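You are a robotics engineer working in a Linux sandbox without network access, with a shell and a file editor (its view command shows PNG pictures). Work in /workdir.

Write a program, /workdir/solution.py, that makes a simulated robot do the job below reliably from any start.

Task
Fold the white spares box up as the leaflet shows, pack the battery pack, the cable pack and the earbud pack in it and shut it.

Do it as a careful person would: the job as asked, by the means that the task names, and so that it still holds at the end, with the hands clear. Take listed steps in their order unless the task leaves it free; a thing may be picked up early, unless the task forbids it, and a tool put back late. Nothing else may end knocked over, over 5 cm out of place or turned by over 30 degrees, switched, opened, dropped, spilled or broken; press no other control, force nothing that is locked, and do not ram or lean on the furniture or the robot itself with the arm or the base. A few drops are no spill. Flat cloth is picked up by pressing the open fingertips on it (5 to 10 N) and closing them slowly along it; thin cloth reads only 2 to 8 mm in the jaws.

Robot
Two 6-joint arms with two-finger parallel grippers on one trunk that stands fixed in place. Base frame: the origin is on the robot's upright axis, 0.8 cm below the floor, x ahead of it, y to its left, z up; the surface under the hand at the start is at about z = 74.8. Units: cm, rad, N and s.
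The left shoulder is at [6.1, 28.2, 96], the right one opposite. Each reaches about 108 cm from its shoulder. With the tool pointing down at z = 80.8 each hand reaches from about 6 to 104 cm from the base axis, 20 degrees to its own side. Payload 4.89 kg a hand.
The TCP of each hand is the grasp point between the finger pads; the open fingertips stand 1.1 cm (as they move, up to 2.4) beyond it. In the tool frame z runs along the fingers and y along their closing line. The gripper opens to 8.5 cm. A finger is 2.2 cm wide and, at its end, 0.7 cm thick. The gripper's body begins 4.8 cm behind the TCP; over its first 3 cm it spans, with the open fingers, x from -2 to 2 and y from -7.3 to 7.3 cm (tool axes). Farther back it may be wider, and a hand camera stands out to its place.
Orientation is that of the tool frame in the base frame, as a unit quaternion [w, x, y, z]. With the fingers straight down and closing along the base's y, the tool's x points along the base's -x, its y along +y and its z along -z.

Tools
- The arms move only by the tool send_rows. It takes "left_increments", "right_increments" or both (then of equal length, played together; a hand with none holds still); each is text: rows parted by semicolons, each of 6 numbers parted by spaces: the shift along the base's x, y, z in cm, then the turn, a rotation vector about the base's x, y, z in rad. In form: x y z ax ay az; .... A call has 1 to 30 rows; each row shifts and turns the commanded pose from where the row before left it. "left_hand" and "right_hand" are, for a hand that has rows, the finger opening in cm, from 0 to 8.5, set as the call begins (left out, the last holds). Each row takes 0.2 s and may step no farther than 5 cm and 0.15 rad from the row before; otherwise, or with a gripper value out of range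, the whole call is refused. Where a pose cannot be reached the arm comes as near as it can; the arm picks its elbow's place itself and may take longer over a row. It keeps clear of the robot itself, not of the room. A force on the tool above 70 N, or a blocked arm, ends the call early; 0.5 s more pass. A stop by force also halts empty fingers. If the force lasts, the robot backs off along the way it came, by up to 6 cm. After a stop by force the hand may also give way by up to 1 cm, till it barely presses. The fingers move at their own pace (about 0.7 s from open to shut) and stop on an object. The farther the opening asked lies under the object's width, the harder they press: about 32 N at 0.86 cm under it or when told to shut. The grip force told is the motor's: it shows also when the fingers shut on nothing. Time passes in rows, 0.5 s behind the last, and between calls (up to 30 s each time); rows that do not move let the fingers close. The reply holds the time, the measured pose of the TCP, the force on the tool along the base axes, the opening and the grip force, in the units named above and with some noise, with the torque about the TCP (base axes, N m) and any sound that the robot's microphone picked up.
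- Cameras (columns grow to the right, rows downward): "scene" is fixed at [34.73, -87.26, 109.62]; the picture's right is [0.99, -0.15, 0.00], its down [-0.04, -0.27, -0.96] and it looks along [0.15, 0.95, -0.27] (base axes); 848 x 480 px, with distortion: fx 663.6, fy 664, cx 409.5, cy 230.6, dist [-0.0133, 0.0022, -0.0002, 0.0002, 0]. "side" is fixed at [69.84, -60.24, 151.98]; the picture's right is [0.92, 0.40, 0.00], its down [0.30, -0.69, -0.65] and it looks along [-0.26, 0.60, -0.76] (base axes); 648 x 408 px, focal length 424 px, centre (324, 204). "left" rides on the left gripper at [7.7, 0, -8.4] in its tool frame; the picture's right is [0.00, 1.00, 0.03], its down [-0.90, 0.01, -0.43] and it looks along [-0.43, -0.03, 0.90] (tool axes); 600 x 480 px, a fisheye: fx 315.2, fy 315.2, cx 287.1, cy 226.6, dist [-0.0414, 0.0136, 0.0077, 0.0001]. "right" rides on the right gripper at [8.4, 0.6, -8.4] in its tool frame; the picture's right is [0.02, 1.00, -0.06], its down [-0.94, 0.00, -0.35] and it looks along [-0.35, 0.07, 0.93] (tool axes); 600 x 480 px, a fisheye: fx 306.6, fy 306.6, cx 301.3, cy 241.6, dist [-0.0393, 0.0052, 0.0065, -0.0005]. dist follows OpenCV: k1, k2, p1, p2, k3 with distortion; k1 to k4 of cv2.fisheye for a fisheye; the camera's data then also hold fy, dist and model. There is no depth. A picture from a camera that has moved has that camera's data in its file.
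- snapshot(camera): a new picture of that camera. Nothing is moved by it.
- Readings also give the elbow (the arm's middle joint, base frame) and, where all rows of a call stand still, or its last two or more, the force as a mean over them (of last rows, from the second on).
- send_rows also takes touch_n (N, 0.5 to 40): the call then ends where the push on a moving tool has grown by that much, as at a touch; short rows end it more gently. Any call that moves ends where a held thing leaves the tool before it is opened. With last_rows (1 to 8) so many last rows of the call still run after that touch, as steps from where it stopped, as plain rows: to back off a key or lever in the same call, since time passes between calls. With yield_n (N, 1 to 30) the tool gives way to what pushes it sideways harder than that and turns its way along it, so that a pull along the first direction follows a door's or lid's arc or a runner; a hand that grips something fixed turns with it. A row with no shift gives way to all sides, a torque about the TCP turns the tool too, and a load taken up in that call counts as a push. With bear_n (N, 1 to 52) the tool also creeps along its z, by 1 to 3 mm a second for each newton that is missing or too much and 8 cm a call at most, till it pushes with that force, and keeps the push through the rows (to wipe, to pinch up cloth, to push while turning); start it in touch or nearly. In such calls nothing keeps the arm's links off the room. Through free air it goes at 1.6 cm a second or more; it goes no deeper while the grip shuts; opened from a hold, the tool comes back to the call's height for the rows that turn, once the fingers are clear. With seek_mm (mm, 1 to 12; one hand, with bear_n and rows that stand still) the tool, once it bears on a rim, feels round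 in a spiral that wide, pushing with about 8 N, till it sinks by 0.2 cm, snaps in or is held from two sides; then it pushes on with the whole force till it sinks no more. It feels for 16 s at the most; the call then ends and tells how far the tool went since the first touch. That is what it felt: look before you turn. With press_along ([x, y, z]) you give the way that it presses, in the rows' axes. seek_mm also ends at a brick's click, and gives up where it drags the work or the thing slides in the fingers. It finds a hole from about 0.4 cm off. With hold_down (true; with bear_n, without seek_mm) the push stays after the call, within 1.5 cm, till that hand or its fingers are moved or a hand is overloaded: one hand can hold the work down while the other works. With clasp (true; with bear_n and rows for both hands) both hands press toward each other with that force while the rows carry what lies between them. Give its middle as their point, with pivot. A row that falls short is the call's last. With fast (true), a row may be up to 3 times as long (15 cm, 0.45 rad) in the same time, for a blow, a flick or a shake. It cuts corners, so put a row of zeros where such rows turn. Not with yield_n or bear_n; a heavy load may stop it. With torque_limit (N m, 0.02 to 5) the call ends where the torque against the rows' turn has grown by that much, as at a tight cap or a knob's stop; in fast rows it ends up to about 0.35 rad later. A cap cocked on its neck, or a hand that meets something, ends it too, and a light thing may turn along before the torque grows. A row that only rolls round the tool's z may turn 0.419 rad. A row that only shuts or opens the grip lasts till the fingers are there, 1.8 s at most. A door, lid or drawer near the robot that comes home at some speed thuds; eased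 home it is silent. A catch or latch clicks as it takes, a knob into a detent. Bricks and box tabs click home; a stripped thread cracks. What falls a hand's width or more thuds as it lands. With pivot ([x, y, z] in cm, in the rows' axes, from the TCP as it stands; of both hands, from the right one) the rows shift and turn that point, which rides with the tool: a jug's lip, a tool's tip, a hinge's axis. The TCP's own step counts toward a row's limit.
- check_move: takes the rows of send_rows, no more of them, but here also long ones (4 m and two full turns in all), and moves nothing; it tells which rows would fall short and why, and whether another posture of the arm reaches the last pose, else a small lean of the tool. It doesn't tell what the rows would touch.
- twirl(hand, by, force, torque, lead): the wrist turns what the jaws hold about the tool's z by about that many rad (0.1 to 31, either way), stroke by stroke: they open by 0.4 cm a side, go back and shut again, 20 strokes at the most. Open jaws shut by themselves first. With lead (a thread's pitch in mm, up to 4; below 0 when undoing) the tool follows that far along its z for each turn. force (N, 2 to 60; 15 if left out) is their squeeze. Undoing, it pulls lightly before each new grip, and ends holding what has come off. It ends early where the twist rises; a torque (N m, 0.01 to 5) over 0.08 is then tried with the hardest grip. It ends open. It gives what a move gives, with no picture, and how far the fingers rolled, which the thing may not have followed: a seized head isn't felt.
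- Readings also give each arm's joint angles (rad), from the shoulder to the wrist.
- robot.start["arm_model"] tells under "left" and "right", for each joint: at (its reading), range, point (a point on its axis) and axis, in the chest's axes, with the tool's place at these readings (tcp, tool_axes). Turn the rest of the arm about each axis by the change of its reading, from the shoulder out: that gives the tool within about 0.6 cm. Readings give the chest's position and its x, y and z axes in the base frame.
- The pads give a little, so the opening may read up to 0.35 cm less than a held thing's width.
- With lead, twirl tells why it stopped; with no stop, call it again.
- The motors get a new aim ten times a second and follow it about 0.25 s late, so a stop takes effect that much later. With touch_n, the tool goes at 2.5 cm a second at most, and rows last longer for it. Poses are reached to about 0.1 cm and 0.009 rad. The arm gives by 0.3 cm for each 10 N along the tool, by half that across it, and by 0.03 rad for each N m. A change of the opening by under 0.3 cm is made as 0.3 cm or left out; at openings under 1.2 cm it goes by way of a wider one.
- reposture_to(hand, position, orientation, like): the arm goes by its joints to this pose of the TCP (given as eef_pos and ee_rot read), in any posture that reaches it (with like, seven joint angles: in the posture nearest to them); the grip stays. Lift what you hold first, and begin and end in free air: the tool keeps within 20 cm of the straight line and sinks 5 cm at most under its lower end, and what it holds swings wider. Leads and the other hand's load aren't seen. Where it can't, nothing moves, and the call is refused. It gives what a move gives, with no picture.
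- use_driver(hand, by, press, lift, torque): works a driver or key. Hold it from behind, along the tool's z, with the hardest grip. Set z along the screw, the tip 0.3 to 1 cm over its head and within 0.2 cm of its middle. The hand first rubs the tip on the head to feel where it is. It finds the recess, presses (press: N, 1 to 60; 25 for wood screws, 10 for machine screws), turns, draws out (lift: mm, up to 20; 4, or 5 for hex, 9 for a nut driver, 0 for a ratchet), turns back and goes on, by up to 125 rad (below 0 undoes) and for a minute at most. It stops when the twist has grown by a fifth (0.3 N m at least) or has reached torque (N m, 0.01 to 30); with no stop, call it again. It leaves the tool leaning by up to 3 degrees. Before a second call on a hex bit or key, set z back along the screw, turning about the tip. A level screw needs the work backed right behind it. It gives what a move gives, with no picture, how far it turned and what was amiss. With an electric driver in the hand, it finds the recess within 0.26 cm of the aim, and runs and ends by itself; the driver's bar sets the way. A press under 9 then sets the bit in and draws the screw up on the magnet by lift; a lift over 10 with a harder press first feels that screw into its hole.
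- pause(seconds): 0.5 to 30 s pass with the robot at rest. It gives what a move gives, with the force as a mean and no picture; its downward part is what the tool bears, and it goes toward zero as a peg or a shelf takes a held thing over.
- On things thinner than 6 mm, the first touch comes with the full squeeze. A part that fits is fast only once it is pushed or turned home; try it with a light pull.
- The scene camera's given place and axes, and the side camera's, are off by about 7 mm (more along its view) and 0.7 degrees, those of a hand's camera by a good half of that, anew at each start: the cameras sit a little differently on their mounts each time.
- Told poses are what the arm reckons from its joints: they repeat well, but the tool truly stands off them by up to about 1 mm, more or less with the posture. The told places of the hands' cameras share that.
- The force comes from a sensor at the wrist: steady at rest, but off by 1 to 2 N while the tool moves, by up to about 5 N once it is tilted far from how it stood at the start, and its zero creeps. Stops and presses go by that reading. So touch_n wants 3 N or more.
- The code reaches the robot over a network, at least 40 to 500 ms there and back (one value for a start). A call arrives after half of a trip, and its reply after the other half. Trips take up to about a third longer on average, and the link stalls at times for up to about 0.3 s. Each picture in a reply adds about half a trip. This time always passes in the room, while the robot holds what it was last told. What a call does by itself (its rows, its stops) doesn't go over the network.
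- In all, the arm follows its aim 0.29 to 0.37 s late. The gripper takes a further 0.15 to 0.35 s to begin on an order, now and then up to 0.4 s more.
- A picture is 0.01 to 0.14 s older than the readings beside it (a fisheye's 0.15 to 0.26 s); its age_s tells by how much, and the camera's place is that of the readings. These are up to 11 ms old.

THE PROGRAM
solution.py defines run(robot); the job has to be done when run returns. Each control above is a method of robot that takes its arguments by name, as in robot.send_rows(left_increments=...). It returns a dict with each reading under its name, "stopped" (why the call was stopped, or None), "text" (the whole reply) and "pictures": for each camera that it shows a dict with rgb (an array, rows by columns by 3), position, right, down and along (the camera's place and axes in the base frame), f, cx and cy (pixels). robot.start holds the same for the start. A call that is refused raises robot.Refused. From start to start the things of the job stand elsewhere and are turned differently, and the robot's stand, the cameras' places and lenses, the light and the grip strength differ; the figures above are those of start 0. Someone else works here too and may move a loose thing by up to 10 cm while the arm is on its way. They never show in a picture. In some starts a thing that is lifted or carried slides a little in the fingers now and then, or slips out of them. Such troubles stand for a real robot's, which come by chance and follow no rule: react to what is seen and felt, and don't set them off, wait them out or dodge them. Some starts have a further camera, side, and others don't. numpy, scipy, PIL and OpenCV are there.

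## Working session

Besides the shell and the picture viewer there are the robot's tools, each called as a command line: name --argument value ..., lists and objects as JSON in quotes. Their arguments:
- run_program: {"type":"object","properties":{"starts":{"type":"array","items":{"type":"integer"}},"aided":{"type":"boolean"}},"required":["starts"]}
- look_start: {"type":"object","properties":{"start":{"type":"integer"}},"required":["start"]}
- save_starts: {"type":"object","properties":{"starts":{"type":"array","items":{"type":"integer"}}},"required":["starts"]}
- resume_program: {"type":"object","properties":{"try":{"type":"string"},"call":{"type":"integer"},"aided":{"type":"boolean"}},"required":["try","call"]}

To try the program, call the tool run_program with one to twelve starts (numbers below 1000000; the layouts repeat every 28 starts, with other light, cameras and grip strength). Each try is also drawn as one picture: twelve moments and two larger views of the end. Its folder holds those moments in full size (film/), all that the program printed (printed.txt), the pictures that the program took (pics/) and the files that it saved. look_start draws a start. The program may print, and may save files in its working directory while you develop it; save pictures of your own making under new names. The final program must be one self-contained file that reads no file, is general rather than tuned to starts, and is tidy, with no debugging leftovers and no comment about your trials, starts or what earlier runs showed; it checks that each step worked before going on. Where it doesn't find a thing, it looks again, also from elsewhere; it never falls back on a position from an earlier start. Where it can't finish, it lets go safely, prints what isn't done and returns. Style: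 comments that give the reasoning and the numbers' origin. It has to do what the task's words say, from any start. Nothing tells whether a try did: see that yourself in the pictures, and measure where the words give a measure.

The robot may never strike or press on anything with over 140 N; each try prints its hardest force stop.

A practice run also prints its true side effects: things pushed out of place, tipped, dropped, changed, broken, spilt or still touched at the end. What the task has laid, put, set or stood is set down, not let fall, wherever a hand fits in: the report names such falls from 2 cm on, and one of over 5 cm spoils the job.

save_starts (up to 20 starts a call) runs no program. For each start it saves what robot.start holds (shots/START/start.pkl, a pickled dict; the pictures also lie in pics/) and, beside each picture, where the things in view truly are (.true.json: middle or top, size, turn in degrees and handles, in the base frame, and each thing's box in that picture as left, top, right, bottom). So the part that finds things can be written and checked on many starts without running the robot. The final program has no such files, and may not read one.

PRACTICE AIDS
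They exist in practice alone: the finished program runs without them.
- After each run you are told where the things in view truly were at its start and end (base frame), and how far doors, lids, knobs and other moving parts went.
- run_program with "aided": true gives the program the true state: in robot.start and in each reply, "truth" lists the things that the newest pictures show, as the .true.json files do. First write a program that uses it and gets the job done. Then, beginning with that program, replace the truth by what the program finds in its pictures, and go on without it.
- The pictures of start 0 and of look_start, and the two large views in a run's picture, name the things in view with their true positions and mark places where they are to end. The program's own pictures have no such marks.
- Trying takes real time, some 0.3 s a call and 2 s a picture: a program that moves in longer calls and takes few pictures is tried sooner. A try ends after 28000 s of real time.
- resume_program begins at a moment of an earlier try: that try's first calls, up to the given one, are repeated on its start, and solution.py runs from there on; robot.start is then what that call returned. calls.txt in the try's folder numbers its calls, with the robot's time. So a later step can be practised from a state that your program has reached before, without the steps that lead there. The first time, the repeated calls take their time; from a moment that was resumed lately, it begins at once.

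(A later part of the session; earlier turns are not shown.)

```bash
cd /workdir && wc -l src/*.py
```

```text
    95 src/aid.py
    24 src/cam.py
     8 src/ed.py
   568 src/fold.py
    16 src/local.py
    77 src/model.py
   208 src/motion.py
   273 src/place.py
    11 src/s1.py
   168 src/see.py
    28 src/shots.py
    15 src/show.py
   229 src/sim.py
    16 src/t1.py
    13 src/t2.py
    12 src/t3.py
    13 src/t4.py
    16 src/t5.py
   143 src/table.py
    51 src/x2_proven_lid.py
  1984 total
```

```bash
cd /workdir && cat src/motion.py
```

```text
import re

import cv2
import numpy as np
from scipy.optimize import least_squares
from scipy.spatial.transform import Rotation

X, Y, Z = np.eye(3)
HANDS = ("left", "right")
# The box is worked on with its front toward the robot, so each hand has its own side of it.
SIGN = {"left": -1, "right": 1}
OWN_SIDE = {"left": Y, "right": -Y}
OTHER = {"left": "right", "right": "left"}


class Failed(Exception):
    """A step did not work and there is no safe way to go on with it."""


# ---------------------------------------------------------------- geometry

def vec(*parts):
    return np.array(parts, float)


def unit(v):
    return np.asarray(v, float) / np.linalg.norm(v)


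def turn(axis, degrees):
    return Rotation.from_rotvec(unit(axis) * np.radians(degrees)).as_matrix()


def swing(start, toward, degrees):
    """The unit vector `start`, swung toward the perpendicular one `toward`."""
    return start * np.cos(np.radians(degrees)) + toward * np.sin(np.radians(degrees))


def tool_axes(along, camera_side):
    """Tool orientation with the fingers pointing `along` and the camera on that side."""
    z = unit(along)
    x = unit(camera_side - z * (camera_side @ z))
    return np.column_stack([x, np.cross(z, x), z])


def tip_length(opening):
    """How far the fingertips stand beyond the TCP: they ride on links 5.7 cm long."""
    return np.sqrt(5.715 ** 2 - (opening / 2 - 0.49) ** 2) - 3.304


TIP = vec(0, 0, tip_length(0))      # middle of the shut fingertips, in the tool frame
NAIL = TIP - 1.1 * X                # their edge on the side away from the camera


def wrap(degrees):
    return (degrees + 180) % 360 - 180


def heading(direction):
    return np.degrees(np.arctan2(direction[1], direction[0]))


def from_shoulder(hand, position):
    """The level way from the arm's first, upright axis to that place."""
    return (position - 6 * X - 42 * OWN_SIDE[hand])[:2]


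def wrist_roll(hand, position, camera_side):
    """The last joint's angle with the fingers down at that place. It ends at 169 degrees."""
    reach = from_shoulder(hand, position)
    offset = np.degrees(np.arcsin(min(1, 13.4 / np.linalg.norm(reach))))    # the wrist is cranked
    return wrap(heading(-camera_side) - heading(reach) + SIGN[hand] * offset)


# ---------------------------------------------------------------- the arms

def increments(*poses):
    rows = [np.r_[p - p0, Rotation.from_matrix(R @ R0.T).as_rotvec()] for (p0, R0), (p, R) in zip(poses, poses[1:])]
    return "; ".join(" ".join("%.5f" % number for number in row) for row in rows)


class Arms:
    """Keeps the commanded poses and turns lists of poses into rows."""

    MAX_TURN = 0.14                 # rad a row, just under the limit
    GIVE = 0.03                     # cm that the arm yields for each newton

    def __init__(self, robot):
        self.robot = robot
        self.reply = robot.start
        self.aim = {h: self.pose(h) for h in HANDS}
        self.bearing = set()
        self.heard = ""
        self.correcting = False

    def ask(self, control, **arguments):
        """Use one of the robot's controls. A sound may come with any reply, so all are read for it."""
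        try:
            reply = getattr(self.robot, control)(**arguments)
        except self.robot.Refused as refusal:
            raise Failed(str(refusal))
        self.heard += "".join(re.findall("heard:.*", reply["text"]))
        return reply

    def wait(self, seconds=0.5):
        self.reply = self.ask("pause", seconds=seconds)

    def pose(self, hand):
        rotation = Rotation.from_quat(np.roll(self.reply[hand + "_ee_rot"], -1))
        return np.array(self.reply[hand + "_eef_pos"], float), rotation.as_matrix()

    def force(self, hand):
        return np.array(self.reply[hand + "_ft_force"], float)

    def opening(self, hand):
        return self.reply[hand + "_opening"]

    def between(self, start, goals, step):
        """Poses of all hands from `start` to `goals`, in rows of at most `step` cm."""
        spans = {h: (p - start[h][0], Rotation.from_matrix(R @ start[h][1].T).as_rotvec())
                 for h, (p, R) in goals.items()}
        count = max(max(np.linalg.norm(d) / step, np.linalg.norm(a) / self.MAX_TURN)
                    for d, a in spans.values())
        count = max(1, int(np.ceil(count - 1e-6)))
        return [{h: (start[h][0] + d * k, Rotation.from_rotvec(a * k).as_matrix() @ start[h][1])
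                 for h, (d, a) in spans.items()} for k in np.arange(1, count + 1) / count]

    def follow(self, waypoints, step=4.0, grip=None, **options):
        """Go through waypoints ({hand: pose}). Tells whether an asked-for touch ended it."""
        rows, here = [], self.aim
        for goals in waypoints:
            rows += self.between(here, goals, step)
            here = goals
        for first in range(0, len(rows), 30):
            call = dict(options)
            chunk = rows[first:first + 30]
            before = dict(self.aim)
            for hand in chunk[0]:
                call[hand + "_increments"] = increments(self.aim[hand], *[row[hand] for row in chunk])
                self.aim[hand] = chunk[-1][hand]
                if grip is not None:
                    call[hand + "_hand"] = float(grip)
            self.reply = self.ask("send_rows", **call)
            why = self.reply["stopped"]
            if why and "as was asked" in why:
                # The command now lies on the line of travel, as far along as the tool got.
                for hand in chunk[0]:
                    (p0, R0), way = before[hand], self.aim[hand][0] - before[hand][0]
                    way = way / max(np.linalg.norm(way), 1e-9)
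                    self.aim[hand] = (p0 + way * ((self.pose(hand)[0] - p0) @ way), R0)
                return True
            if why:
                self.aim.update({hand: self.pose(hand) for hand in chunk[0]})
                if "left the tool" not in why:
                    raise Failed(why)
                # Card that gives way between the jaws reads like that too, so go on.
                row = first + int(re.search(r"row (\d+)", why).group(1)) - 1
                return self.follow(rows[row:], step * 1.01, grip, **options)
            if "out of reach" in self.reply["text"]:
                self.make_good(chunk[-1], 1.5)
        return False

    def make_good(self, goals, limit=None):
        """Rows that were stopped or fell short leave the command off its aim: take that anew."""
        self.wait()
        self.aim.update({hand: self.pose(hand) for hand in goals})
        if not self.correcting:
            self.correcting = True
            try:
                self.follow([goals], step=1)
            finally:
                self.correcting = False
        if limit and self.miss(goals) > limit:
            raise Failed("a pose is out of the arm's reach")

    def miss(self, goals):
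        return max(np.linalg.norm(self.pose(hand)[0] - goals[hand][0]) for hand in goals)

    def can_reach(self, hand, poses):
        reply = self.ask("check_move", **{hand + "_increments": increments(self.aim[hand], *poses)})
        return "fall short" not in reply["text"]

    def move(self, hand, *poses, **options):
        return self.follow([{hand: pose} for pose in poses], **options)

    def shift(self, hand, by, **options):
        p, R = self.aim[hand]
        return self.move(hand, (p + by, R), **options)

    def set_grip(self, hand, opening):
        self.shift(hand, 0 * Z, grip=opening)

    def touch(self, hand, by, newton=4, step=0.2):
        """Go by at most `by`, slowly, till something is felt."""
        return self.shift(hand, by, step=step, touch_n=newton)

    def bear(self, hand, newton):
        """Press down, and keep that up while the other hand works."""
        # A pressing arm bends outward; the slant keeps it from shoving the card away.
        self.move(hand, *[self.aim[hand]] * 5, bear_n=newton, hold_down=True, press_along=[-0.15, 0, -1])
        self.bearing.add(hand)

    def ease(self, hand, by=2.2 * Z):
        """End that press. It crept by an untold way, so the aim is taken anew in free air."""
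        if hand in self.bearing:
            self.bearing.discard(hand)
            self.shift(hand, by, step=1.2)
            self.aim[hand] = self.pose(hand)
```

```bash
cd /workdir && cat src/fold.py
```

```text
# ---------------------------------------------------------------- the job

def upright_fingers(out, camera_out=True):
    """Shut upright fingers whose narrow side faces a panel's edge, and that side's tip."""
    return (tool_axes(-Z, out), NAIL) if camera_out else (tool_axes(-Z, -out), TIP + 1.1 * X)


def on_front(wall, top, inner, r):
    """The point `r` along the inner wall's outer face, with the front's three folds at these angles."""
    return (-WALL_Y * Y + WALL_H * swing(-Y, Z, wall) + TOP_W * swing(-Y, Z, wall + top)
            + r * swing(-Y, Z, wall + top + inner) - HALF * swing(Z, Y, wall + top + inner))


def on_lid(wall, lid, r):
    """The point `r` along the lid's outer face, with the back wall and lid at these angles."""
    return WALL_Y * Y + WALL_H * swing(Y, Z, wall) + r * swing(Y, Z, wall + lid) - HALF * swing(Z, -Y, wall + lid)


def on_flap(lid, flap, r):
    """The same for the flap, with the back wall upright."""
    return (WALL_Y * Y + WALL_H * Z + LID_D * swing(Z, -Y, lid) + r * swing(Z, -Y, lid + flap)
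            + HALF * swing(Y, Z, lid + flap))


TRAY = {"front wall": 89, "wall top": 88, "inner wall": 90,
        **{side + part: 87 for side in HANDS for part in (" side", " front ear", " back ear")}}
ON_LID, ON_FLOOR = {"floor": 42, "back wall": 0}, {"floor": 0, "back wall": 40}      # its two ways to rest
WRIST = 26.6        # from the fingertips back to the wrist's middle
FLOOR_HOLD = tool_axes(-(Z + 0.36 * Y - 0.25 * X), -Y)
BACKING = tool_axes(-(Z - 0.6 * X + 0.6 * Y), -X)

FRONT_HOLD = tool_axes(-(Z - 0.55 * X - 0.22 * Y), -Y)

# What each part of the work needs, in the box frame: points that must be on the table, points
# that must be clear of the leaflet, and the fingertips' most awkward poses.
WORK = {}
WORK["front"] = {
    "on table": vec((-16, -7, 0), (16, -7, 0), (-8, 18, 0), (8, 18, 0)),
    "clear": np.vstack([OUTLINE_POINTS, 23 * X, -23 * X]),
    "left": [(vec(-5.5, 3, 10), FLOOR_HOLD)],
    "right": [(vec(3, -12.5, 8), tool_axes(-swing(Z, -Y, 40), X)), (vec(3, -12.5, 3.5), tool_axes(-swing(Z, -Y, 40), X)),
              (vec(3, -6, 4), tool_axes(-swing(Z, -Y, 56), X))],
}
WORK["leaves"] = {
    "on table": vec((-10, -2, 0), (10, -2, 0), (-12, 20, 0), (12, 20, 0)),
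    "clear": vec((-22, 15, 0), (22, 15, 0), (-8, 23, 0), (8, 23, 0), (2, 25.5, 0)),
    "left": [(vec(-14, 16, 10), leaning("left"))],
    "right": [(vec(2, 25.5, 10), tool_axes(-Z, -Y))],
}
WORK["lid"] = {
    "on table": vec((-10, -6, 0), (10, -6, 0), (-10, 6, 0), (10, 6, 0)),
    "clear": vec((-17, 15, 0), (0, 23, 0)),
    "left": [(vec(0, 7.5, 3), BACKING)],
    "right": [(vec(0, 14.5, 16), turn(X, -5) @ leaning("right"))],
}


class Job(Workplace):
    """A crease springs back by half its angle, 70 to 80 degrees at most, so most are overfolded."""

    def __init__(self, robot):
        super().__init__(robot)
        self.places = {}            # where the box is to lie for each part of the work
        self.handle = None          # the side by which it is slid
        self.packed = set()

    def attempt(self, what, action):
        try:
            action()
        except Failed as trouble:
            print("Trouble with the %s: %s" % (what, trouble))
            self.let_go()

    def achieve(self, work, action, least, *outcomes, confirmed=lambda: True):
        """Act and look, till the folds in `least` stand at those angles or more."""
        for _ in range(4):
            if work:
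                self.make_room(work)
            self.attempt(" and ".join(least), action)
            self.locate(least, *outcomes)
            if all(self.box[name] >= least[name] for name in least) and confirmed():
                return
            self.packs.update(find_packs(self.views, self.table, self.box))     # one may be in the way now
            self.clear_packs(self.box)
        raise Failed("the %s would not stay folded" % " and ".join(least))

    # ---- single panels

    def peel(self, hand, hinge, out, length, degrees, camera_out=True):
        """Lift a panel that lies flat on the table. Returns the crease's point as it was felt.

        No finger gets under flat card, so the fingers press on its cut edge with about 13 N and
        take it up by friction. That is barely enough; rocking them from corner to corner first
        walks the edge up the pad, till the push itself helps to raise the panel.
        """
        arms, (axes, nail) = self.arms, upright_fingers(out, camera_out)
        own_side = OWN_SIDE[hand] @ frame_of(self.box)[1]
        toward_robot = -X @ frame_of(self.box)[1]
        way = -np.sign(np.cross(Z, out) @ (own_side + 0.5 * toward_robot))     # away from the other hand

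        def cocked(yaw, roll):
            return turn(Z, way * yaw) @ turn(out, way * roll) @ axes

        def push_back():
            return (self.felt(hand) - zero) @ out

        def press(point, axes, newton, steps):
            """Go on from that point till the edge pushes back so hard; the blank creeps meanwhile."""
            arms.move(hand, self.at(point, axes, nail), step=0.2)
            for _ in range(steps):
                if abs(newton - push_back()) < 2.5:
                    break
                point = point - out * np.clip((newton - push_back()) * arms.GIVE, -0.25, 0.25)
                arms.move(hand, self.at(point, axes, nail), step=0.2)
            return point

        beside = hinge + out * (length + 0.7)
        self.travel({hand: self.at(beside + 2.5 * Z, cocked(8, 0), nail)}, grip=0)
        zero = self.felt(hand)
        for _ in range(3):
            arms.move(hand, self.at(beside + 0.5 * Z, cocked(8, 0), nail))
            if arms.touch(hand, -1.1 * Z, step=0.15):
                # The tips must slide on the table: a millimetre higher they ride over the card.
                arms.shift(hand, -0.07 * Z)
            else:       # past the table's edge
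                arms.move(hand, self.at(beside - 0.15 * Z, cocked(8, 0), nail))
            if self.where(hand, nail)[2] > 0.02:
                raise Failed("its edge is not where it was seen")
            edge = press(self.where(hand, nail) - 0.9 * out, cocked(8, 0), 11, 6) + 0.25 * out + 0.07 * Z
            arms.move(hand, *[self.at(edge - depth * out + rise * Z, cocked(yaw, roll), nail)
                              for yaw, roll, depth, rise in (
                                  (8, 5, 0.3, 0.08), (8, 10, 0.3, 0.17), *[(8, 15, 0.3, 0.25)] * 2,
                                  (3, 15, 0.35, 0.25), (-3, 15, 0.35, 0.25), (-8, 15, 0.3, 0.25),
                                  (-8, 8, 0.35, 0.2), (-8, 0, 0.4, 0.15))], step=0.1)
            if push_back() > 3.5:
                centre = press(edge - 0.5 * out + 0.2 * Z, axes, 15, 4) - out * length - 0.2 * Z
                arms.move(hand, *[self.at(centre + length * swing(out, Z, a), axes, nail)
                                  for a in np.linspace(12 / length, degrees, 7)], step=0.2)
                if push_back() > 2.5:       # so it has come along
                    return centre + 15 * arms.GIVE * out + HALF * Z
            arms.shift(hand, 0.5 * Z)
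            arms.move(hand, self.at(beside + (length + 0.5) * Z, cocked(8, 0), nail))
        raise Failed("it would not lift")

    def fold_leaf(self, name, hand, anchor, hinge, length, degrees):
        """Fold a panel by that much and let it spring back, while the other hand holds the anchor."""
        arms, out, axes = self.arms, PANELS[name][2], frame_of(self.box)[1]
        # The wrist can't turn the camera to the far side. And where the hands would stand one
        # behind the other, they are set a little apart.
        camera_out = (axes @ out)[0] < 0.7
        own_side = OWN_SIDE[hand] @ axes
        aside = (own_side - out * (own_side @ out)) * (0.8 if name == "flap" else 1)
        hinge = hinge + 2.5 * aside
        fingers = upright_fingers(out, camera_out)

        def against(angle):
            up = swing(out, Z, angle)
            return self.at(hinge + length * up - HALF * swing(Z, -out, angle) - 0.15 * out
                           - 0.85 * (Z if angle < 90 else up), *fingers)

        self.press_on(OTHER[hand], anchor - 2 * out - 3.5 * aside,
                      tool_axes(-swing(Z, -own_side, 33), -own_side), 42)
        if self.box.get(name, 0) < 30:
            hinge = self.peel(hand, hinge, out, length, 50 if name == "flap" else 30, camera_out)
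        else:
            self.travel({hand: against(30)}, grip=0)
        arms.move(hand, *[against(a) for a in np.linspace(75 if name == "flap" else 48, min(degrees, 166), 12)], step=0.4)
        for angle in range(171, degrees + 1, 5):        # the last bit may bind
            if np.linalg.norm(arms.force(hand)) < 33:
                arms.move(hand, against(angle), step=0.2)
        arms.move(hand, *[against(a) for a in np.linspace(degrees - 30, min(degrees / 2, 90) - 25, 4)], step=1)

    def fold_side(self, side, hand, work=None):
        # Overfolding the side bends its ears outward, against the flat walls.
        name, hinge = side + " side", SIGN[side] * SIDE_X * X
        self.achieve(work, lambda: self.fold_leaf(name, hand, 0 * X, hinge, WALL_H, 176),
                     {name: 76}, {name: 89, side + " front ear": -41, side + " back ear": -41})

    # ---- bringing the blank round

    def lack(self, box, work):
        """By how many cm that place for the box lacks table, room or reach for that work."""
        support = self.table.support_at(in_base(box, WORK[work]["on table"])).min()
        room = self.table.room_at(in_base(box, WORK[work]["clear"])).min()
        lack = max(0, 2 - support) + max(0, 2 - room)
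        for hand in HANDS:
            wrists = in_base(box, [tip - WRIST * axes[:, 2] for tip, axes in WORK[work][hand]])
            # An arm is stretched at 90 cm, and its wrist meets the trunk at x = 10.
            farthest = max(np.linalg.norm(from_shoulder(hand, wrist)) for wrist in wrists)
            lack += max(0, 12 - wrists[:, 0].min(), farthest - 87)
        return lack

    def in_reach(self, box, work):
        return all(self.arms.can_reach(hand, [(in_base(box, tip - axes @ TIP), frame_of(box)[1] @ axes)
                                              for tip, axes in WORK[work][hand]]) for hand in HANDS[::-1])

    def choose_place(self, work):
        """Where the box can lie for that work, and best for the later parts too."""
        def cost(box):
            later = list(WORK)[list(WORK).index(work) + 1:]
            in_the_way = sum(gap_to_blank(box, pack["middle"]) < 7.5 for pack in self.packs.values())
            return (10 * self.lack(box, work) + sum(self.lack(box, part) for part in later) + 3 * in_the_way
                    + 0.1 * abs(box["x"] - 54) + 0.3 * abs(box["y"]) + 0.2 * abs(box["yaw"] + 95))

        if work != "front" and self.lack(self.box, work) < 0.7 and self.in_reach(self.box, work):
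            return dict(self.box)
        # The front is toward the robot; at other angles the two wrists come too near each other.
        places = [{**self.box, "x": x, "y": y, "yaw": yaw} for x in range(34, 76) for y in range(-15, 13, 3)
                  for yaw in range(-109, -87 if work == "front" else -73, 7)]
        for box in sorted(places, key=cost)[:200]:
            if self.in_reach(box, work):
                return box
        raise Failed("there is no place in reach to fold the box")

    def slide_path(self, goal):
        """The blank's places on its way there: turning about its middle, and off the leaflet."""
        start, end = in_base(self.box, MIDDLE), in_base(goal, MIDDLE)
        by, path = wrap(goal["yaw"] - self.box["yaw"]), []
        for share in np.arange(1, 16) / 16:
            yaw = self.box["yaw"] + share * by
            x, y, _ = start + share * (end - start) - turn(Z, yaw) @ MIDDLE
            options = [{**goal, "x": x - back, "y": y, "yaw": yaw} for back in (0, 1, -1, 2, -2, 3, -3, 4, 5, 6)]
            path.append(max(options, key=lambda b: min(2, self.table.room_at(in_base(b, OUTLINE_POINTS)).min())))
        return path + [{**goal, "yaw": self.box["yaw"] + by}]

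    def clear_packs(self, goal):
        """Put aside the packs that the sliding blank or the folding hands would meet."""
        path = self.slide_path(goal)

        def is_free(place, extra=1.5):
            return (gap_to_blank(goal, place) >= 7.5 + extra
                    and all(gap_to_blank(box, place) > 5 + extra for box in [self.box] + path))

        def move(name):
            hand = self.look_at_pack(name)
            self.pick_up(hand, name)
            self.put_aside(hand, name, is_free)

        for name in PACK_HUES:
            if name not in self.packs:
                self.find_pack(name)
            for _ in range(3):
                if name not in self.packed and not is_free(self.packs[name]["middle"], 0):
                    self.attempt(name, lambda: move(name))
                    self.locate()
                    self.update_pack(name)

    def handiest_side(self):
        """The side, and the hand for it, that has most room beside it where the blank lies now."""
        def room(side):
            spot = in_base(self.box, 16 * SIGN[side] * X)
            return min(self.table.support_at(spot) + 1, self.table.room_at(spot) - 3,
                       *[np.linalg.norm(spot - pack["middle"]) - 6 for pack in self.packs.values()])

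        side = max(HANDS, key=room)
        return side, "left" if (frame_of(self.box)[1] @ X)[1] * SIGN[side] > 0 else "right"

    def slide(self, path):
        """Take the box by its raised side and slide it along these places."""
        arms, handle = self.arms, vec(SIGN[self.handle] * (SIDE_X + 0.1), 0, 2.2 if self.packed else 1.3)
        halfway = path[len(path) // 2]
        spot = in_base(halfway, handle)
        hand = "left" if spot[1] > 0 else "right"
        axes = tool_axes(-Z, min((Y, -Y), key=lambda v: abs(wrist_roll(hand, spot, frame_of(halfway)[1] @ v))))
        self.park(OTHER[hand])
        self.travel({hand: self.at(handle, axes)}, height=14, grip=4.5)
        arms.set_grip(hand, 0)
        if arms.opening(hand) > 0.15:
            arms.move(hand, *[(in_base(box, handle + 0.1 * Z + TIP), frame_of(box)[1] @ axes) for box in path],
                      step=1.2)
            self.box.update({key: path[-1][key] for key in ("x", "y", "yaw")})
        arms.set_grip(hand, 4.5)

    def make_room(self, work):
        """See to it that the box lies where that work can be done, also if someone has moved it."""
        if work not in self.places:
            self.places[work] = self.choose_place(work)
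        goal = self.places[work]
        for _ in range(6):
            by = abs(wrap(goal["yaw"] - self.box["yaw"]))
            if by < 5 and np.hypot(goal["x"] - self.box["x"], goal["y"] - self.box["y"]) < 1.3:
                return
            self.rock("floor", "back wall")
            self.clear_packs(goal)
            path = self.slide_path(goal)
            self.attempt("box", lambda: self.slide(path if by < 110 else path[:len(path) // 2]))    # the wrist's range
            self.locate()
        raise Failed("the box would not slide to its working place")

    def raise_sides(self):
        """Leaflet, picture 2. The first side then is the handle by which the blank is brought round."""
        self.places["front"] = self.choose_place("front")
        self.locate()
        self.clear_packs(self.places["front"])
        self.handle, hand = self.handiest_side()
        self.fold_side(self.handle, hand)
        self.fold_side(OTHER[self.handle], OTHER[self.handle], "front")

    # ---- ears and front

    def sweep_ear(self, hand, name):
        """Shut fingers sweep the ear round; it comes back to about square.

        They push low down, far out and at first slowly: else the side gives way instead, and the
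        ear's lower corner digs into the wall beneath it.
        """
        out, end = X * SIGN[hand], PANELS[name][2]

        def spot(angle, height=0.55):
            return self.at(out * SIDE_X + end * EAR_Y + height * Z + 4.2 * swing(end, -out, angle), leaning(hand))

        # Overfolding the side has bent its ears outward by about 45 degrees. A front ear must
        # stay short of square, to lie close to the front wall.
        self.travel({hand: spot(-110)}, height=6, grip=0)
        for angles, step in (((-90, -70), 0.7), (range(-55, 21, 15), 0.22),
                             (np.linspace(35, 152 if "back" in name else 138, 8), 0.45)):
            self.arms.move(hand, *[spot(a) for a in angles], step=step)
        self.arms.move(hand, *[spot(a) for a in (110, 85, 60)], spot(50, 6), step=1.5)

    def fold_ears(self):
        """Leaflet, picture 3."""
        for hand in HANDS:
            ears = [hand + " front ear", hand + " back ear"]

            def sweep():
                self.press_on(OTHER[hand], -2 * SIGN[hand] * X, leaning(OTHER[hand], 28), 30)
                for ear in ears:
                    if self.box.get(ear, 0) < 65:
                        self.sweep_ear(hand, ear)

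            self.achieve("front", sweep, dict.fromkeys(ears, 65), dict.fromkeys(ears + [hand + " side"], 84))

    def jaws(self, point, lean, opening):
        """The right hand's jaws across the front wall, the inner finger's tip at that point."""
        return self.at(3 * X + point - swing(Y, Z, lean) * opening / 2, tool_axes(-swing(Z, -Y, lean), X),
                       Z * tip_length(opening))

    def hold_floor(self):
        self.press_on("left", vec(-5.5, 2, 0), FLOOR_HOLD, 40)

    def curl_strip(self):
        """The front strip is lifted by its end, which bends it at the wall's top edge."""
        self.press_on("left", vec(-1, 3, 0), leaning("left", 28), 42)     # in line, so that the blank doesn't turn
        self.peel("right", -LID_Y * Y, -Y, 4.38, 55)
        self.arms.move("right", self.at(vec(0, -8.3, 3.6), *upright_fingers(-Y)), step=0.3)
        self.arms.move("right", self.at(vec(0, -12.5, 4), *upright_fingers(-Y)), step=1)

    def lead_wall_up(self):
        """Now the strip stands steeply enough for the jaws, which lead the wall up by it."""
        arms, start = self.arms, max(0, self.box.get("front wall", 0))

        def by_strip(wall):
            axes = tool_axes(-swing(Z, Y, wall / 3.5), X)
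            return self.at(3 * X + on_front(wall, 80 + wall / 3.5 - wall, 10, 0.6), axes,
                           TIP - HALF * np.sign(axes[1, 1]) * Y)

        self.hold_floor()
        self.travel({"right": self.jaws(vec(0, -7, 1.9 + start / 20), 0, 6.5)}, grip=6.5)
        arms.move("right", by_strip(start + 2), step=0.2, grip=0)
        arms.move("right", *[by_strip(wall) for wall in (*np.linspace(start + 10, 91, 7), 91, 91, 70, 48)], step=0.4)
        arms.set_grip("right", 5)

    def raise_front(self):
        """Leaflet, picture 4."""
        self.achieve("front", self.curl_strip, {"wall top": 32}, {"wall top": 42})
        self.achieve("front", self.lead_wall_up, {"front wall": 30}, {"front wall": 42, "wall top": 44})

    def pinch_front(self):
        """The open jaws take the strip over the ears and shut it like a book."""
        arms, hand = self.arms, "right"
        self.hold_floor()
        self.travel({hand: self.jaws(vec(0, -10, 5.1), 40, 4.3)}, grip=4.3)
        arms.move(hand, self.jaws(vec(0, -7, 5.4), 47, 4.3), self.jaws(on_front(90, 45, 2, 2.4), 55, 4.3), step=0.4)
        for top, inner, height in ((65, 3, 2.4), (80, 7, 2.1), (88, 14, 1.8), (90, 26, 1.5), (90, 40, 1.4),
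                                   (90, 55, 1.4), (88, 72, 1.4)):
            outer = vec(0, -WALL_Y - HALF, height)
            span = on_front(90, top, inner, 2.8) - outer
            opening, lean = np.linalg.norm(span), max(0, heading(span[1:]))
            arms.move(hand, self.jaws(outer + span, lean, opening), step=0.2, grip=opening - 0.2)
        # The tabs drag on the floor, so the last bit takes a grip right at the wall's foot. Going
        # down presses them on harder; rising a little as the jaws shut eases them.
        arms.move(hand, self.jaws(vec(0, outer[1] + 2, 0.55), 0, 2), step=0.2, grip=2)
        for _ in range(4):
            arms.move(hand, self.jaws(vec(0, outer[1] + 1.2, 0.95), 0, 1.2), step=0.1, grip=0)
            arms.wait(1)
            opening = arms.opening(hand)
            if opening < 1.1:       # three layers of card
                break
            arms.move(hand, self.jaws(vec(0, outer[1] + opening + 0.3, 0.45), 0, opening + 0.5), step=0.1,
                      grip=opening + 0.5)
        # The tabs are now past their slots. With a push on the wall's top they drop in as the jaws open.
        self.press_on("left", vec(-6, -5.1, 4.3), tool_axes(-(Z - 0.5 * X), -Y), 25)
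        arms.set_grip(hand, 6)

    def roll_inner_wall(self):
        """Leaflet, picture 5. Tabs that are only wedged keep the wall up too, so they must be heard."""
        self.arms.heard = ""
        self.achieve("front", self.pinch_front, {"front wall": 75}, TRAY,
                     {"front wall": 48, "wall top": 52, "inner wall": 52}, confirmed=lambda: "click" in self.arms.heard)
        self.box.update(TRAY)

    # ---- back wall and lid

    def push_tray_up(self):
        """With the lid held down, the tray is pushed up on end against it."""
        arms, crease = self.arms, WALL_Y * Y + 2 * X

        def against(angle, bite=0.3):
            return self.at(crease + turn(X, -angle) @ vec(0, bite - 2 * WALL_Y - HALF, 2.9), *upright_fingers(-Y))

        self.rock("back wall", "floor")
        start = max(0, self.box.get("floor", 0))
        self.press_on("left", vec(-1, 18, 0), leaning("left", 30), 35)
        self.travel({"right": against(start, -1)}, height=14, grip=0)
        arms.move("right", against(start), step=0.3)
        arms.move("right", *[against(a) for a in np.linspace(start + 4, 93, 18)], step=0.5)
        arms.move("right", *[against(a) for a in range(87, 46, -8)], step=0.5)
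        arms.move("right", against(44, -2), step=0.3)

    def fold_back_wall(self):
        """Leaflet, picture 6. The box stays on its lid, so that the wings can be folded on the table."""
        self.achieve("leaves", self.push_tray_up, {"floor": 33}, ON_LID, ON_FLOOR)

    def rock(self, onto, raised):
        """Take the tray by its side and rock the box over the back crease, `onto` that panel."""
        arms, crease, bend = self.arms, WALL_Y * Y, self.box.get(onto, 0)
        tilts = np.linspace(bend, 0, 6) if onto == "floor" else np.linspace(0, bend, 6)

        def grip(angle, back_off=0):
            return self.at(crease + turn(X, -angle) @ (vec(SIDE_X, 0.3, 2) - crease),
                           turn(X, 25 - angle) @ tool_axes(-Z, -Y), TIP + back_off * Z)

        def lead():
            self.travel({"right": grip(tilts[0], 4)}, height=14, grip=3.5)
            arms.move("right", grip(tilts[0]), step=1)
            arms.set_grip("right", 0)
            arms.move("right", *map(grip, tilts), step=0.5)
            arms.set_grip("right", 3.5)
            arms.move("right", grip(tilts[-1], 4), step=1.5)

        if bend > 15:
            self.achieve(None, lead, {raised: bend / 2}, {raised: bend, onto: 0})

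    def fold_lid_leaves(self):
        """Leaflet, picture 7. The flap is folded less: only its spring keeps the lid shut."""
        for name, hand, hinge, degrees, least, rest in (("left wing", "left", vec(-WING_X, 15.6, 0), 181, 84, 99),
                                                        ("right wing", "right", vec(WING_X, 15.6, 0), 181, 84, 99),
                                                        ("flap", "right", FLAP_Y * Y, 105, 35, 52)):
            def fold():
                self.rock("back wall", "floor")
                self.fold_leaf(name, hand, (15 if name == "flap" else 15.5) * Y, hinge, LEAF_H, degrees)

            self.achieve("leaves", fold, {name: least}, {name: rest}, {name: rest, **ON_FLOOR}, ON_FLOOR)
        self.rock("floor", "back wall")

    # ---- packing and shutting

    def slot_of(self, name, width):
        """The packs lie side by side, within 8.5 cm of the middle, which leaves room for the wings."""
        return vec((list(PACK_HUES).index(name) - 1) * (8.4 - width / 2), 0.2, 0)

    def lies_in_slot(self, name):
        pack = self.packs[name]
        off = in_box(self.box, pack["middle"]) - self.slot_of(name, pack["width"])
        return abs(off[:2]).max() < 1.2 and abs(wrap(4 * (pack["yaw"] - self.box["yaw"]))) < 4 * 15

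    def carry_in(self, name):
        arms, hand = self.arms, self.look_at_pack(name)
        if self.lies_in_slot(name):
            self.packed.add(name)
            return
        across_width = self.pick_up(hand, name)
        axes, (x, _, height) = tool_axes(-Z, -Y), self.where(hand)
        beside = vec(np.copysign(22, x), 0, height)
        if not across_width:        # it lay too near a wall; it is taken anew from the open table
            self.put_aside(hand, name, lambda place: gap_to_blank(self.box, place) > 6
                           and in_box(self.box, place)[1] < 6)
            return
        if abs(x) > SIDE_X:
            self.travel({hand: self.at(beside, axes)}, height=0)
        # It passes the wall with a centimetre to spare, in case it has slid down in the jaws.
        over_slot = self.at(self.slot_of(name, arms.opening(hand) + 0.1) + (height + 0.5) * Z, axes)
        arms.move(hand, (arms.aim[hand][0] + 0.5 * Z, arms.aim[hand][1]), over_slot, step=2)
        if not self.set_down(hand, highest=1.6):
            arms.move(hand, over_slot, self.at(beside + 0.5 * Z, axes), step=2)
            self.set_down(hand)

    def pack_all(self):
        for _ in range(12):
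            self.make_room("lid")
            name = next(name for name in PACK_HUES if name not in self.packed)
            self.attempt(name, lambda: self.carry_in(name))
            self.locate()
            if name not in self.packed:
                self.update_pack(name)
                if self.lies_in_slot(name):
                    self.packed.add(name)
            if len(self.packed) == len(PACK_HUES):
                return
        raise Failed("the %s would not go in" % name)

    def close_lid(self):
        """One finger of the open hand lowers the lid, the other tucks the flap in."""
        arms, hand = self.arms, "right"

        def fork(point, lean, opening=6):
            return self.at(point, turn(X, lean) @ leaning(hand), vec(0, -opening / 2, tip_length(opening)))

        def tuck(lid, flap, give=0):
            top, front = on_lid(90, lid, 7.9), on_flap(lid, flap, 2)
            opening = np.linalg.norm(top - front)
            arms.move(hand, fork(top + give * Y, heading((top - front)[1:]), opening), step=0.25, grip=opening)

        # The box would tip backward or slide, so the left hand leans on the front wall's top.
        self.press_on("left", vec(-5, -6.9, 3.6), FRONT_HOLD, 30)
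        wall, lid = min(85, self.box["back wall"] - 5), np.clip(self.box.get("lid", 0) - 5, 0, 35)
        self.travel({hand: fork(on_lid(wall, lid, LID_D) - 1.3 * Z, -5)}, height=16, grip=6)
        arms.move(hand, *[fork(on_lid(a, lid, LID_D) - 2 * Z, lean)
                          for a, lean in np.linspace((wall + 5, -6), (90, -15), 11)], step=1)
        arms.move(hand, *[fork(on_lid(91, a, 8), -15 - a / 3) for a in (10, 20, 30, 39) if a > lid], step=0.5)
        tuck(39, 54)
        tuck(40, 68)
        # From here on the push goes backward: the left hand makes way, and backs the box from behind.
        arms.ease("left")
        axes = BACKING
        face = TIP - 0.7 * np.sign(axes[1, 1]) * Y
        arms.move("left", self.at(vec(-17, -6, 8), leaning("left", 28)), self.at(vec(-17, 10, 6), axes, face),
                  self.at(vec(0, 7.5, 2.6), axes, face))
        arms.move("left", self.at(vec(0, 5.75, 2.6), axes, face), step=0.5)
        for stage in ((47, 70), (54, 76), (62, 90, 0.1), (70, 103, 0.25), (77, 99, 0.2)):
            tuck(*stage)
        arms.shift(hand, frame_of(self.box)[1] @ vec(0, -1, 0.3), step=0.2)
        arms.move("left", self.at(vec(0, 7.5, 3), axes, face), self.at(vec(-17, 10, 6), axes, face))
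        arms.shift(hand, 4 * Z, step=0.5)
        arms.move(hand, self.at(vec(0, -2, 9), leaning(hand)), grip=0)
        arms.move(hand, self.at(vec(0, -2, 3.9), leaning(hand)), step=0.3)
        arms.shift(hand, 3 * Z, step=0.5)

    def shut(self):
        """Leaflet, picture 8. A lid that is not tucked in springs open again before the look."""
        self.achieve("lid", self.close_lid, {"lid": 86}, {"back wall": 87, "lid": 94, "flap": 86},
                     {"back wall": 45, "lid": 45, "flap": 52}, confirmed=lambda: self.box["back wall"] > 80)

    def steps(self):
        return [("finding the box and the packs", self.survey),
                ("raising the sides", self.raise_sides),
                ("folding the ears in", self.fold_ears),
                ("raising the front wall", self.raise_front),
                ("rolling the inner wall in", self.roll_inner_wall),
                ("raising the back wall", self.fold_back_wall),
                ("folding the lid's wings and flap", self.fold_lid_leaves),
                ("packing the box", self.pack_all),
                ("shutting the lid", self.shut)]


def run(robot):
    job = Job(robot)
    steps = job.steps()
    try:
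        while steps:
            steps[0][1]()
            del steps[0]
        print("The box is folded, packed and shut.")        # the last look has left the hands clear
    except Failed as trouble:
        print("Stopped: %s. Not done: %s." % (trouble, ", ".join(what for what, _ in steps)))
        job.let_go()
```

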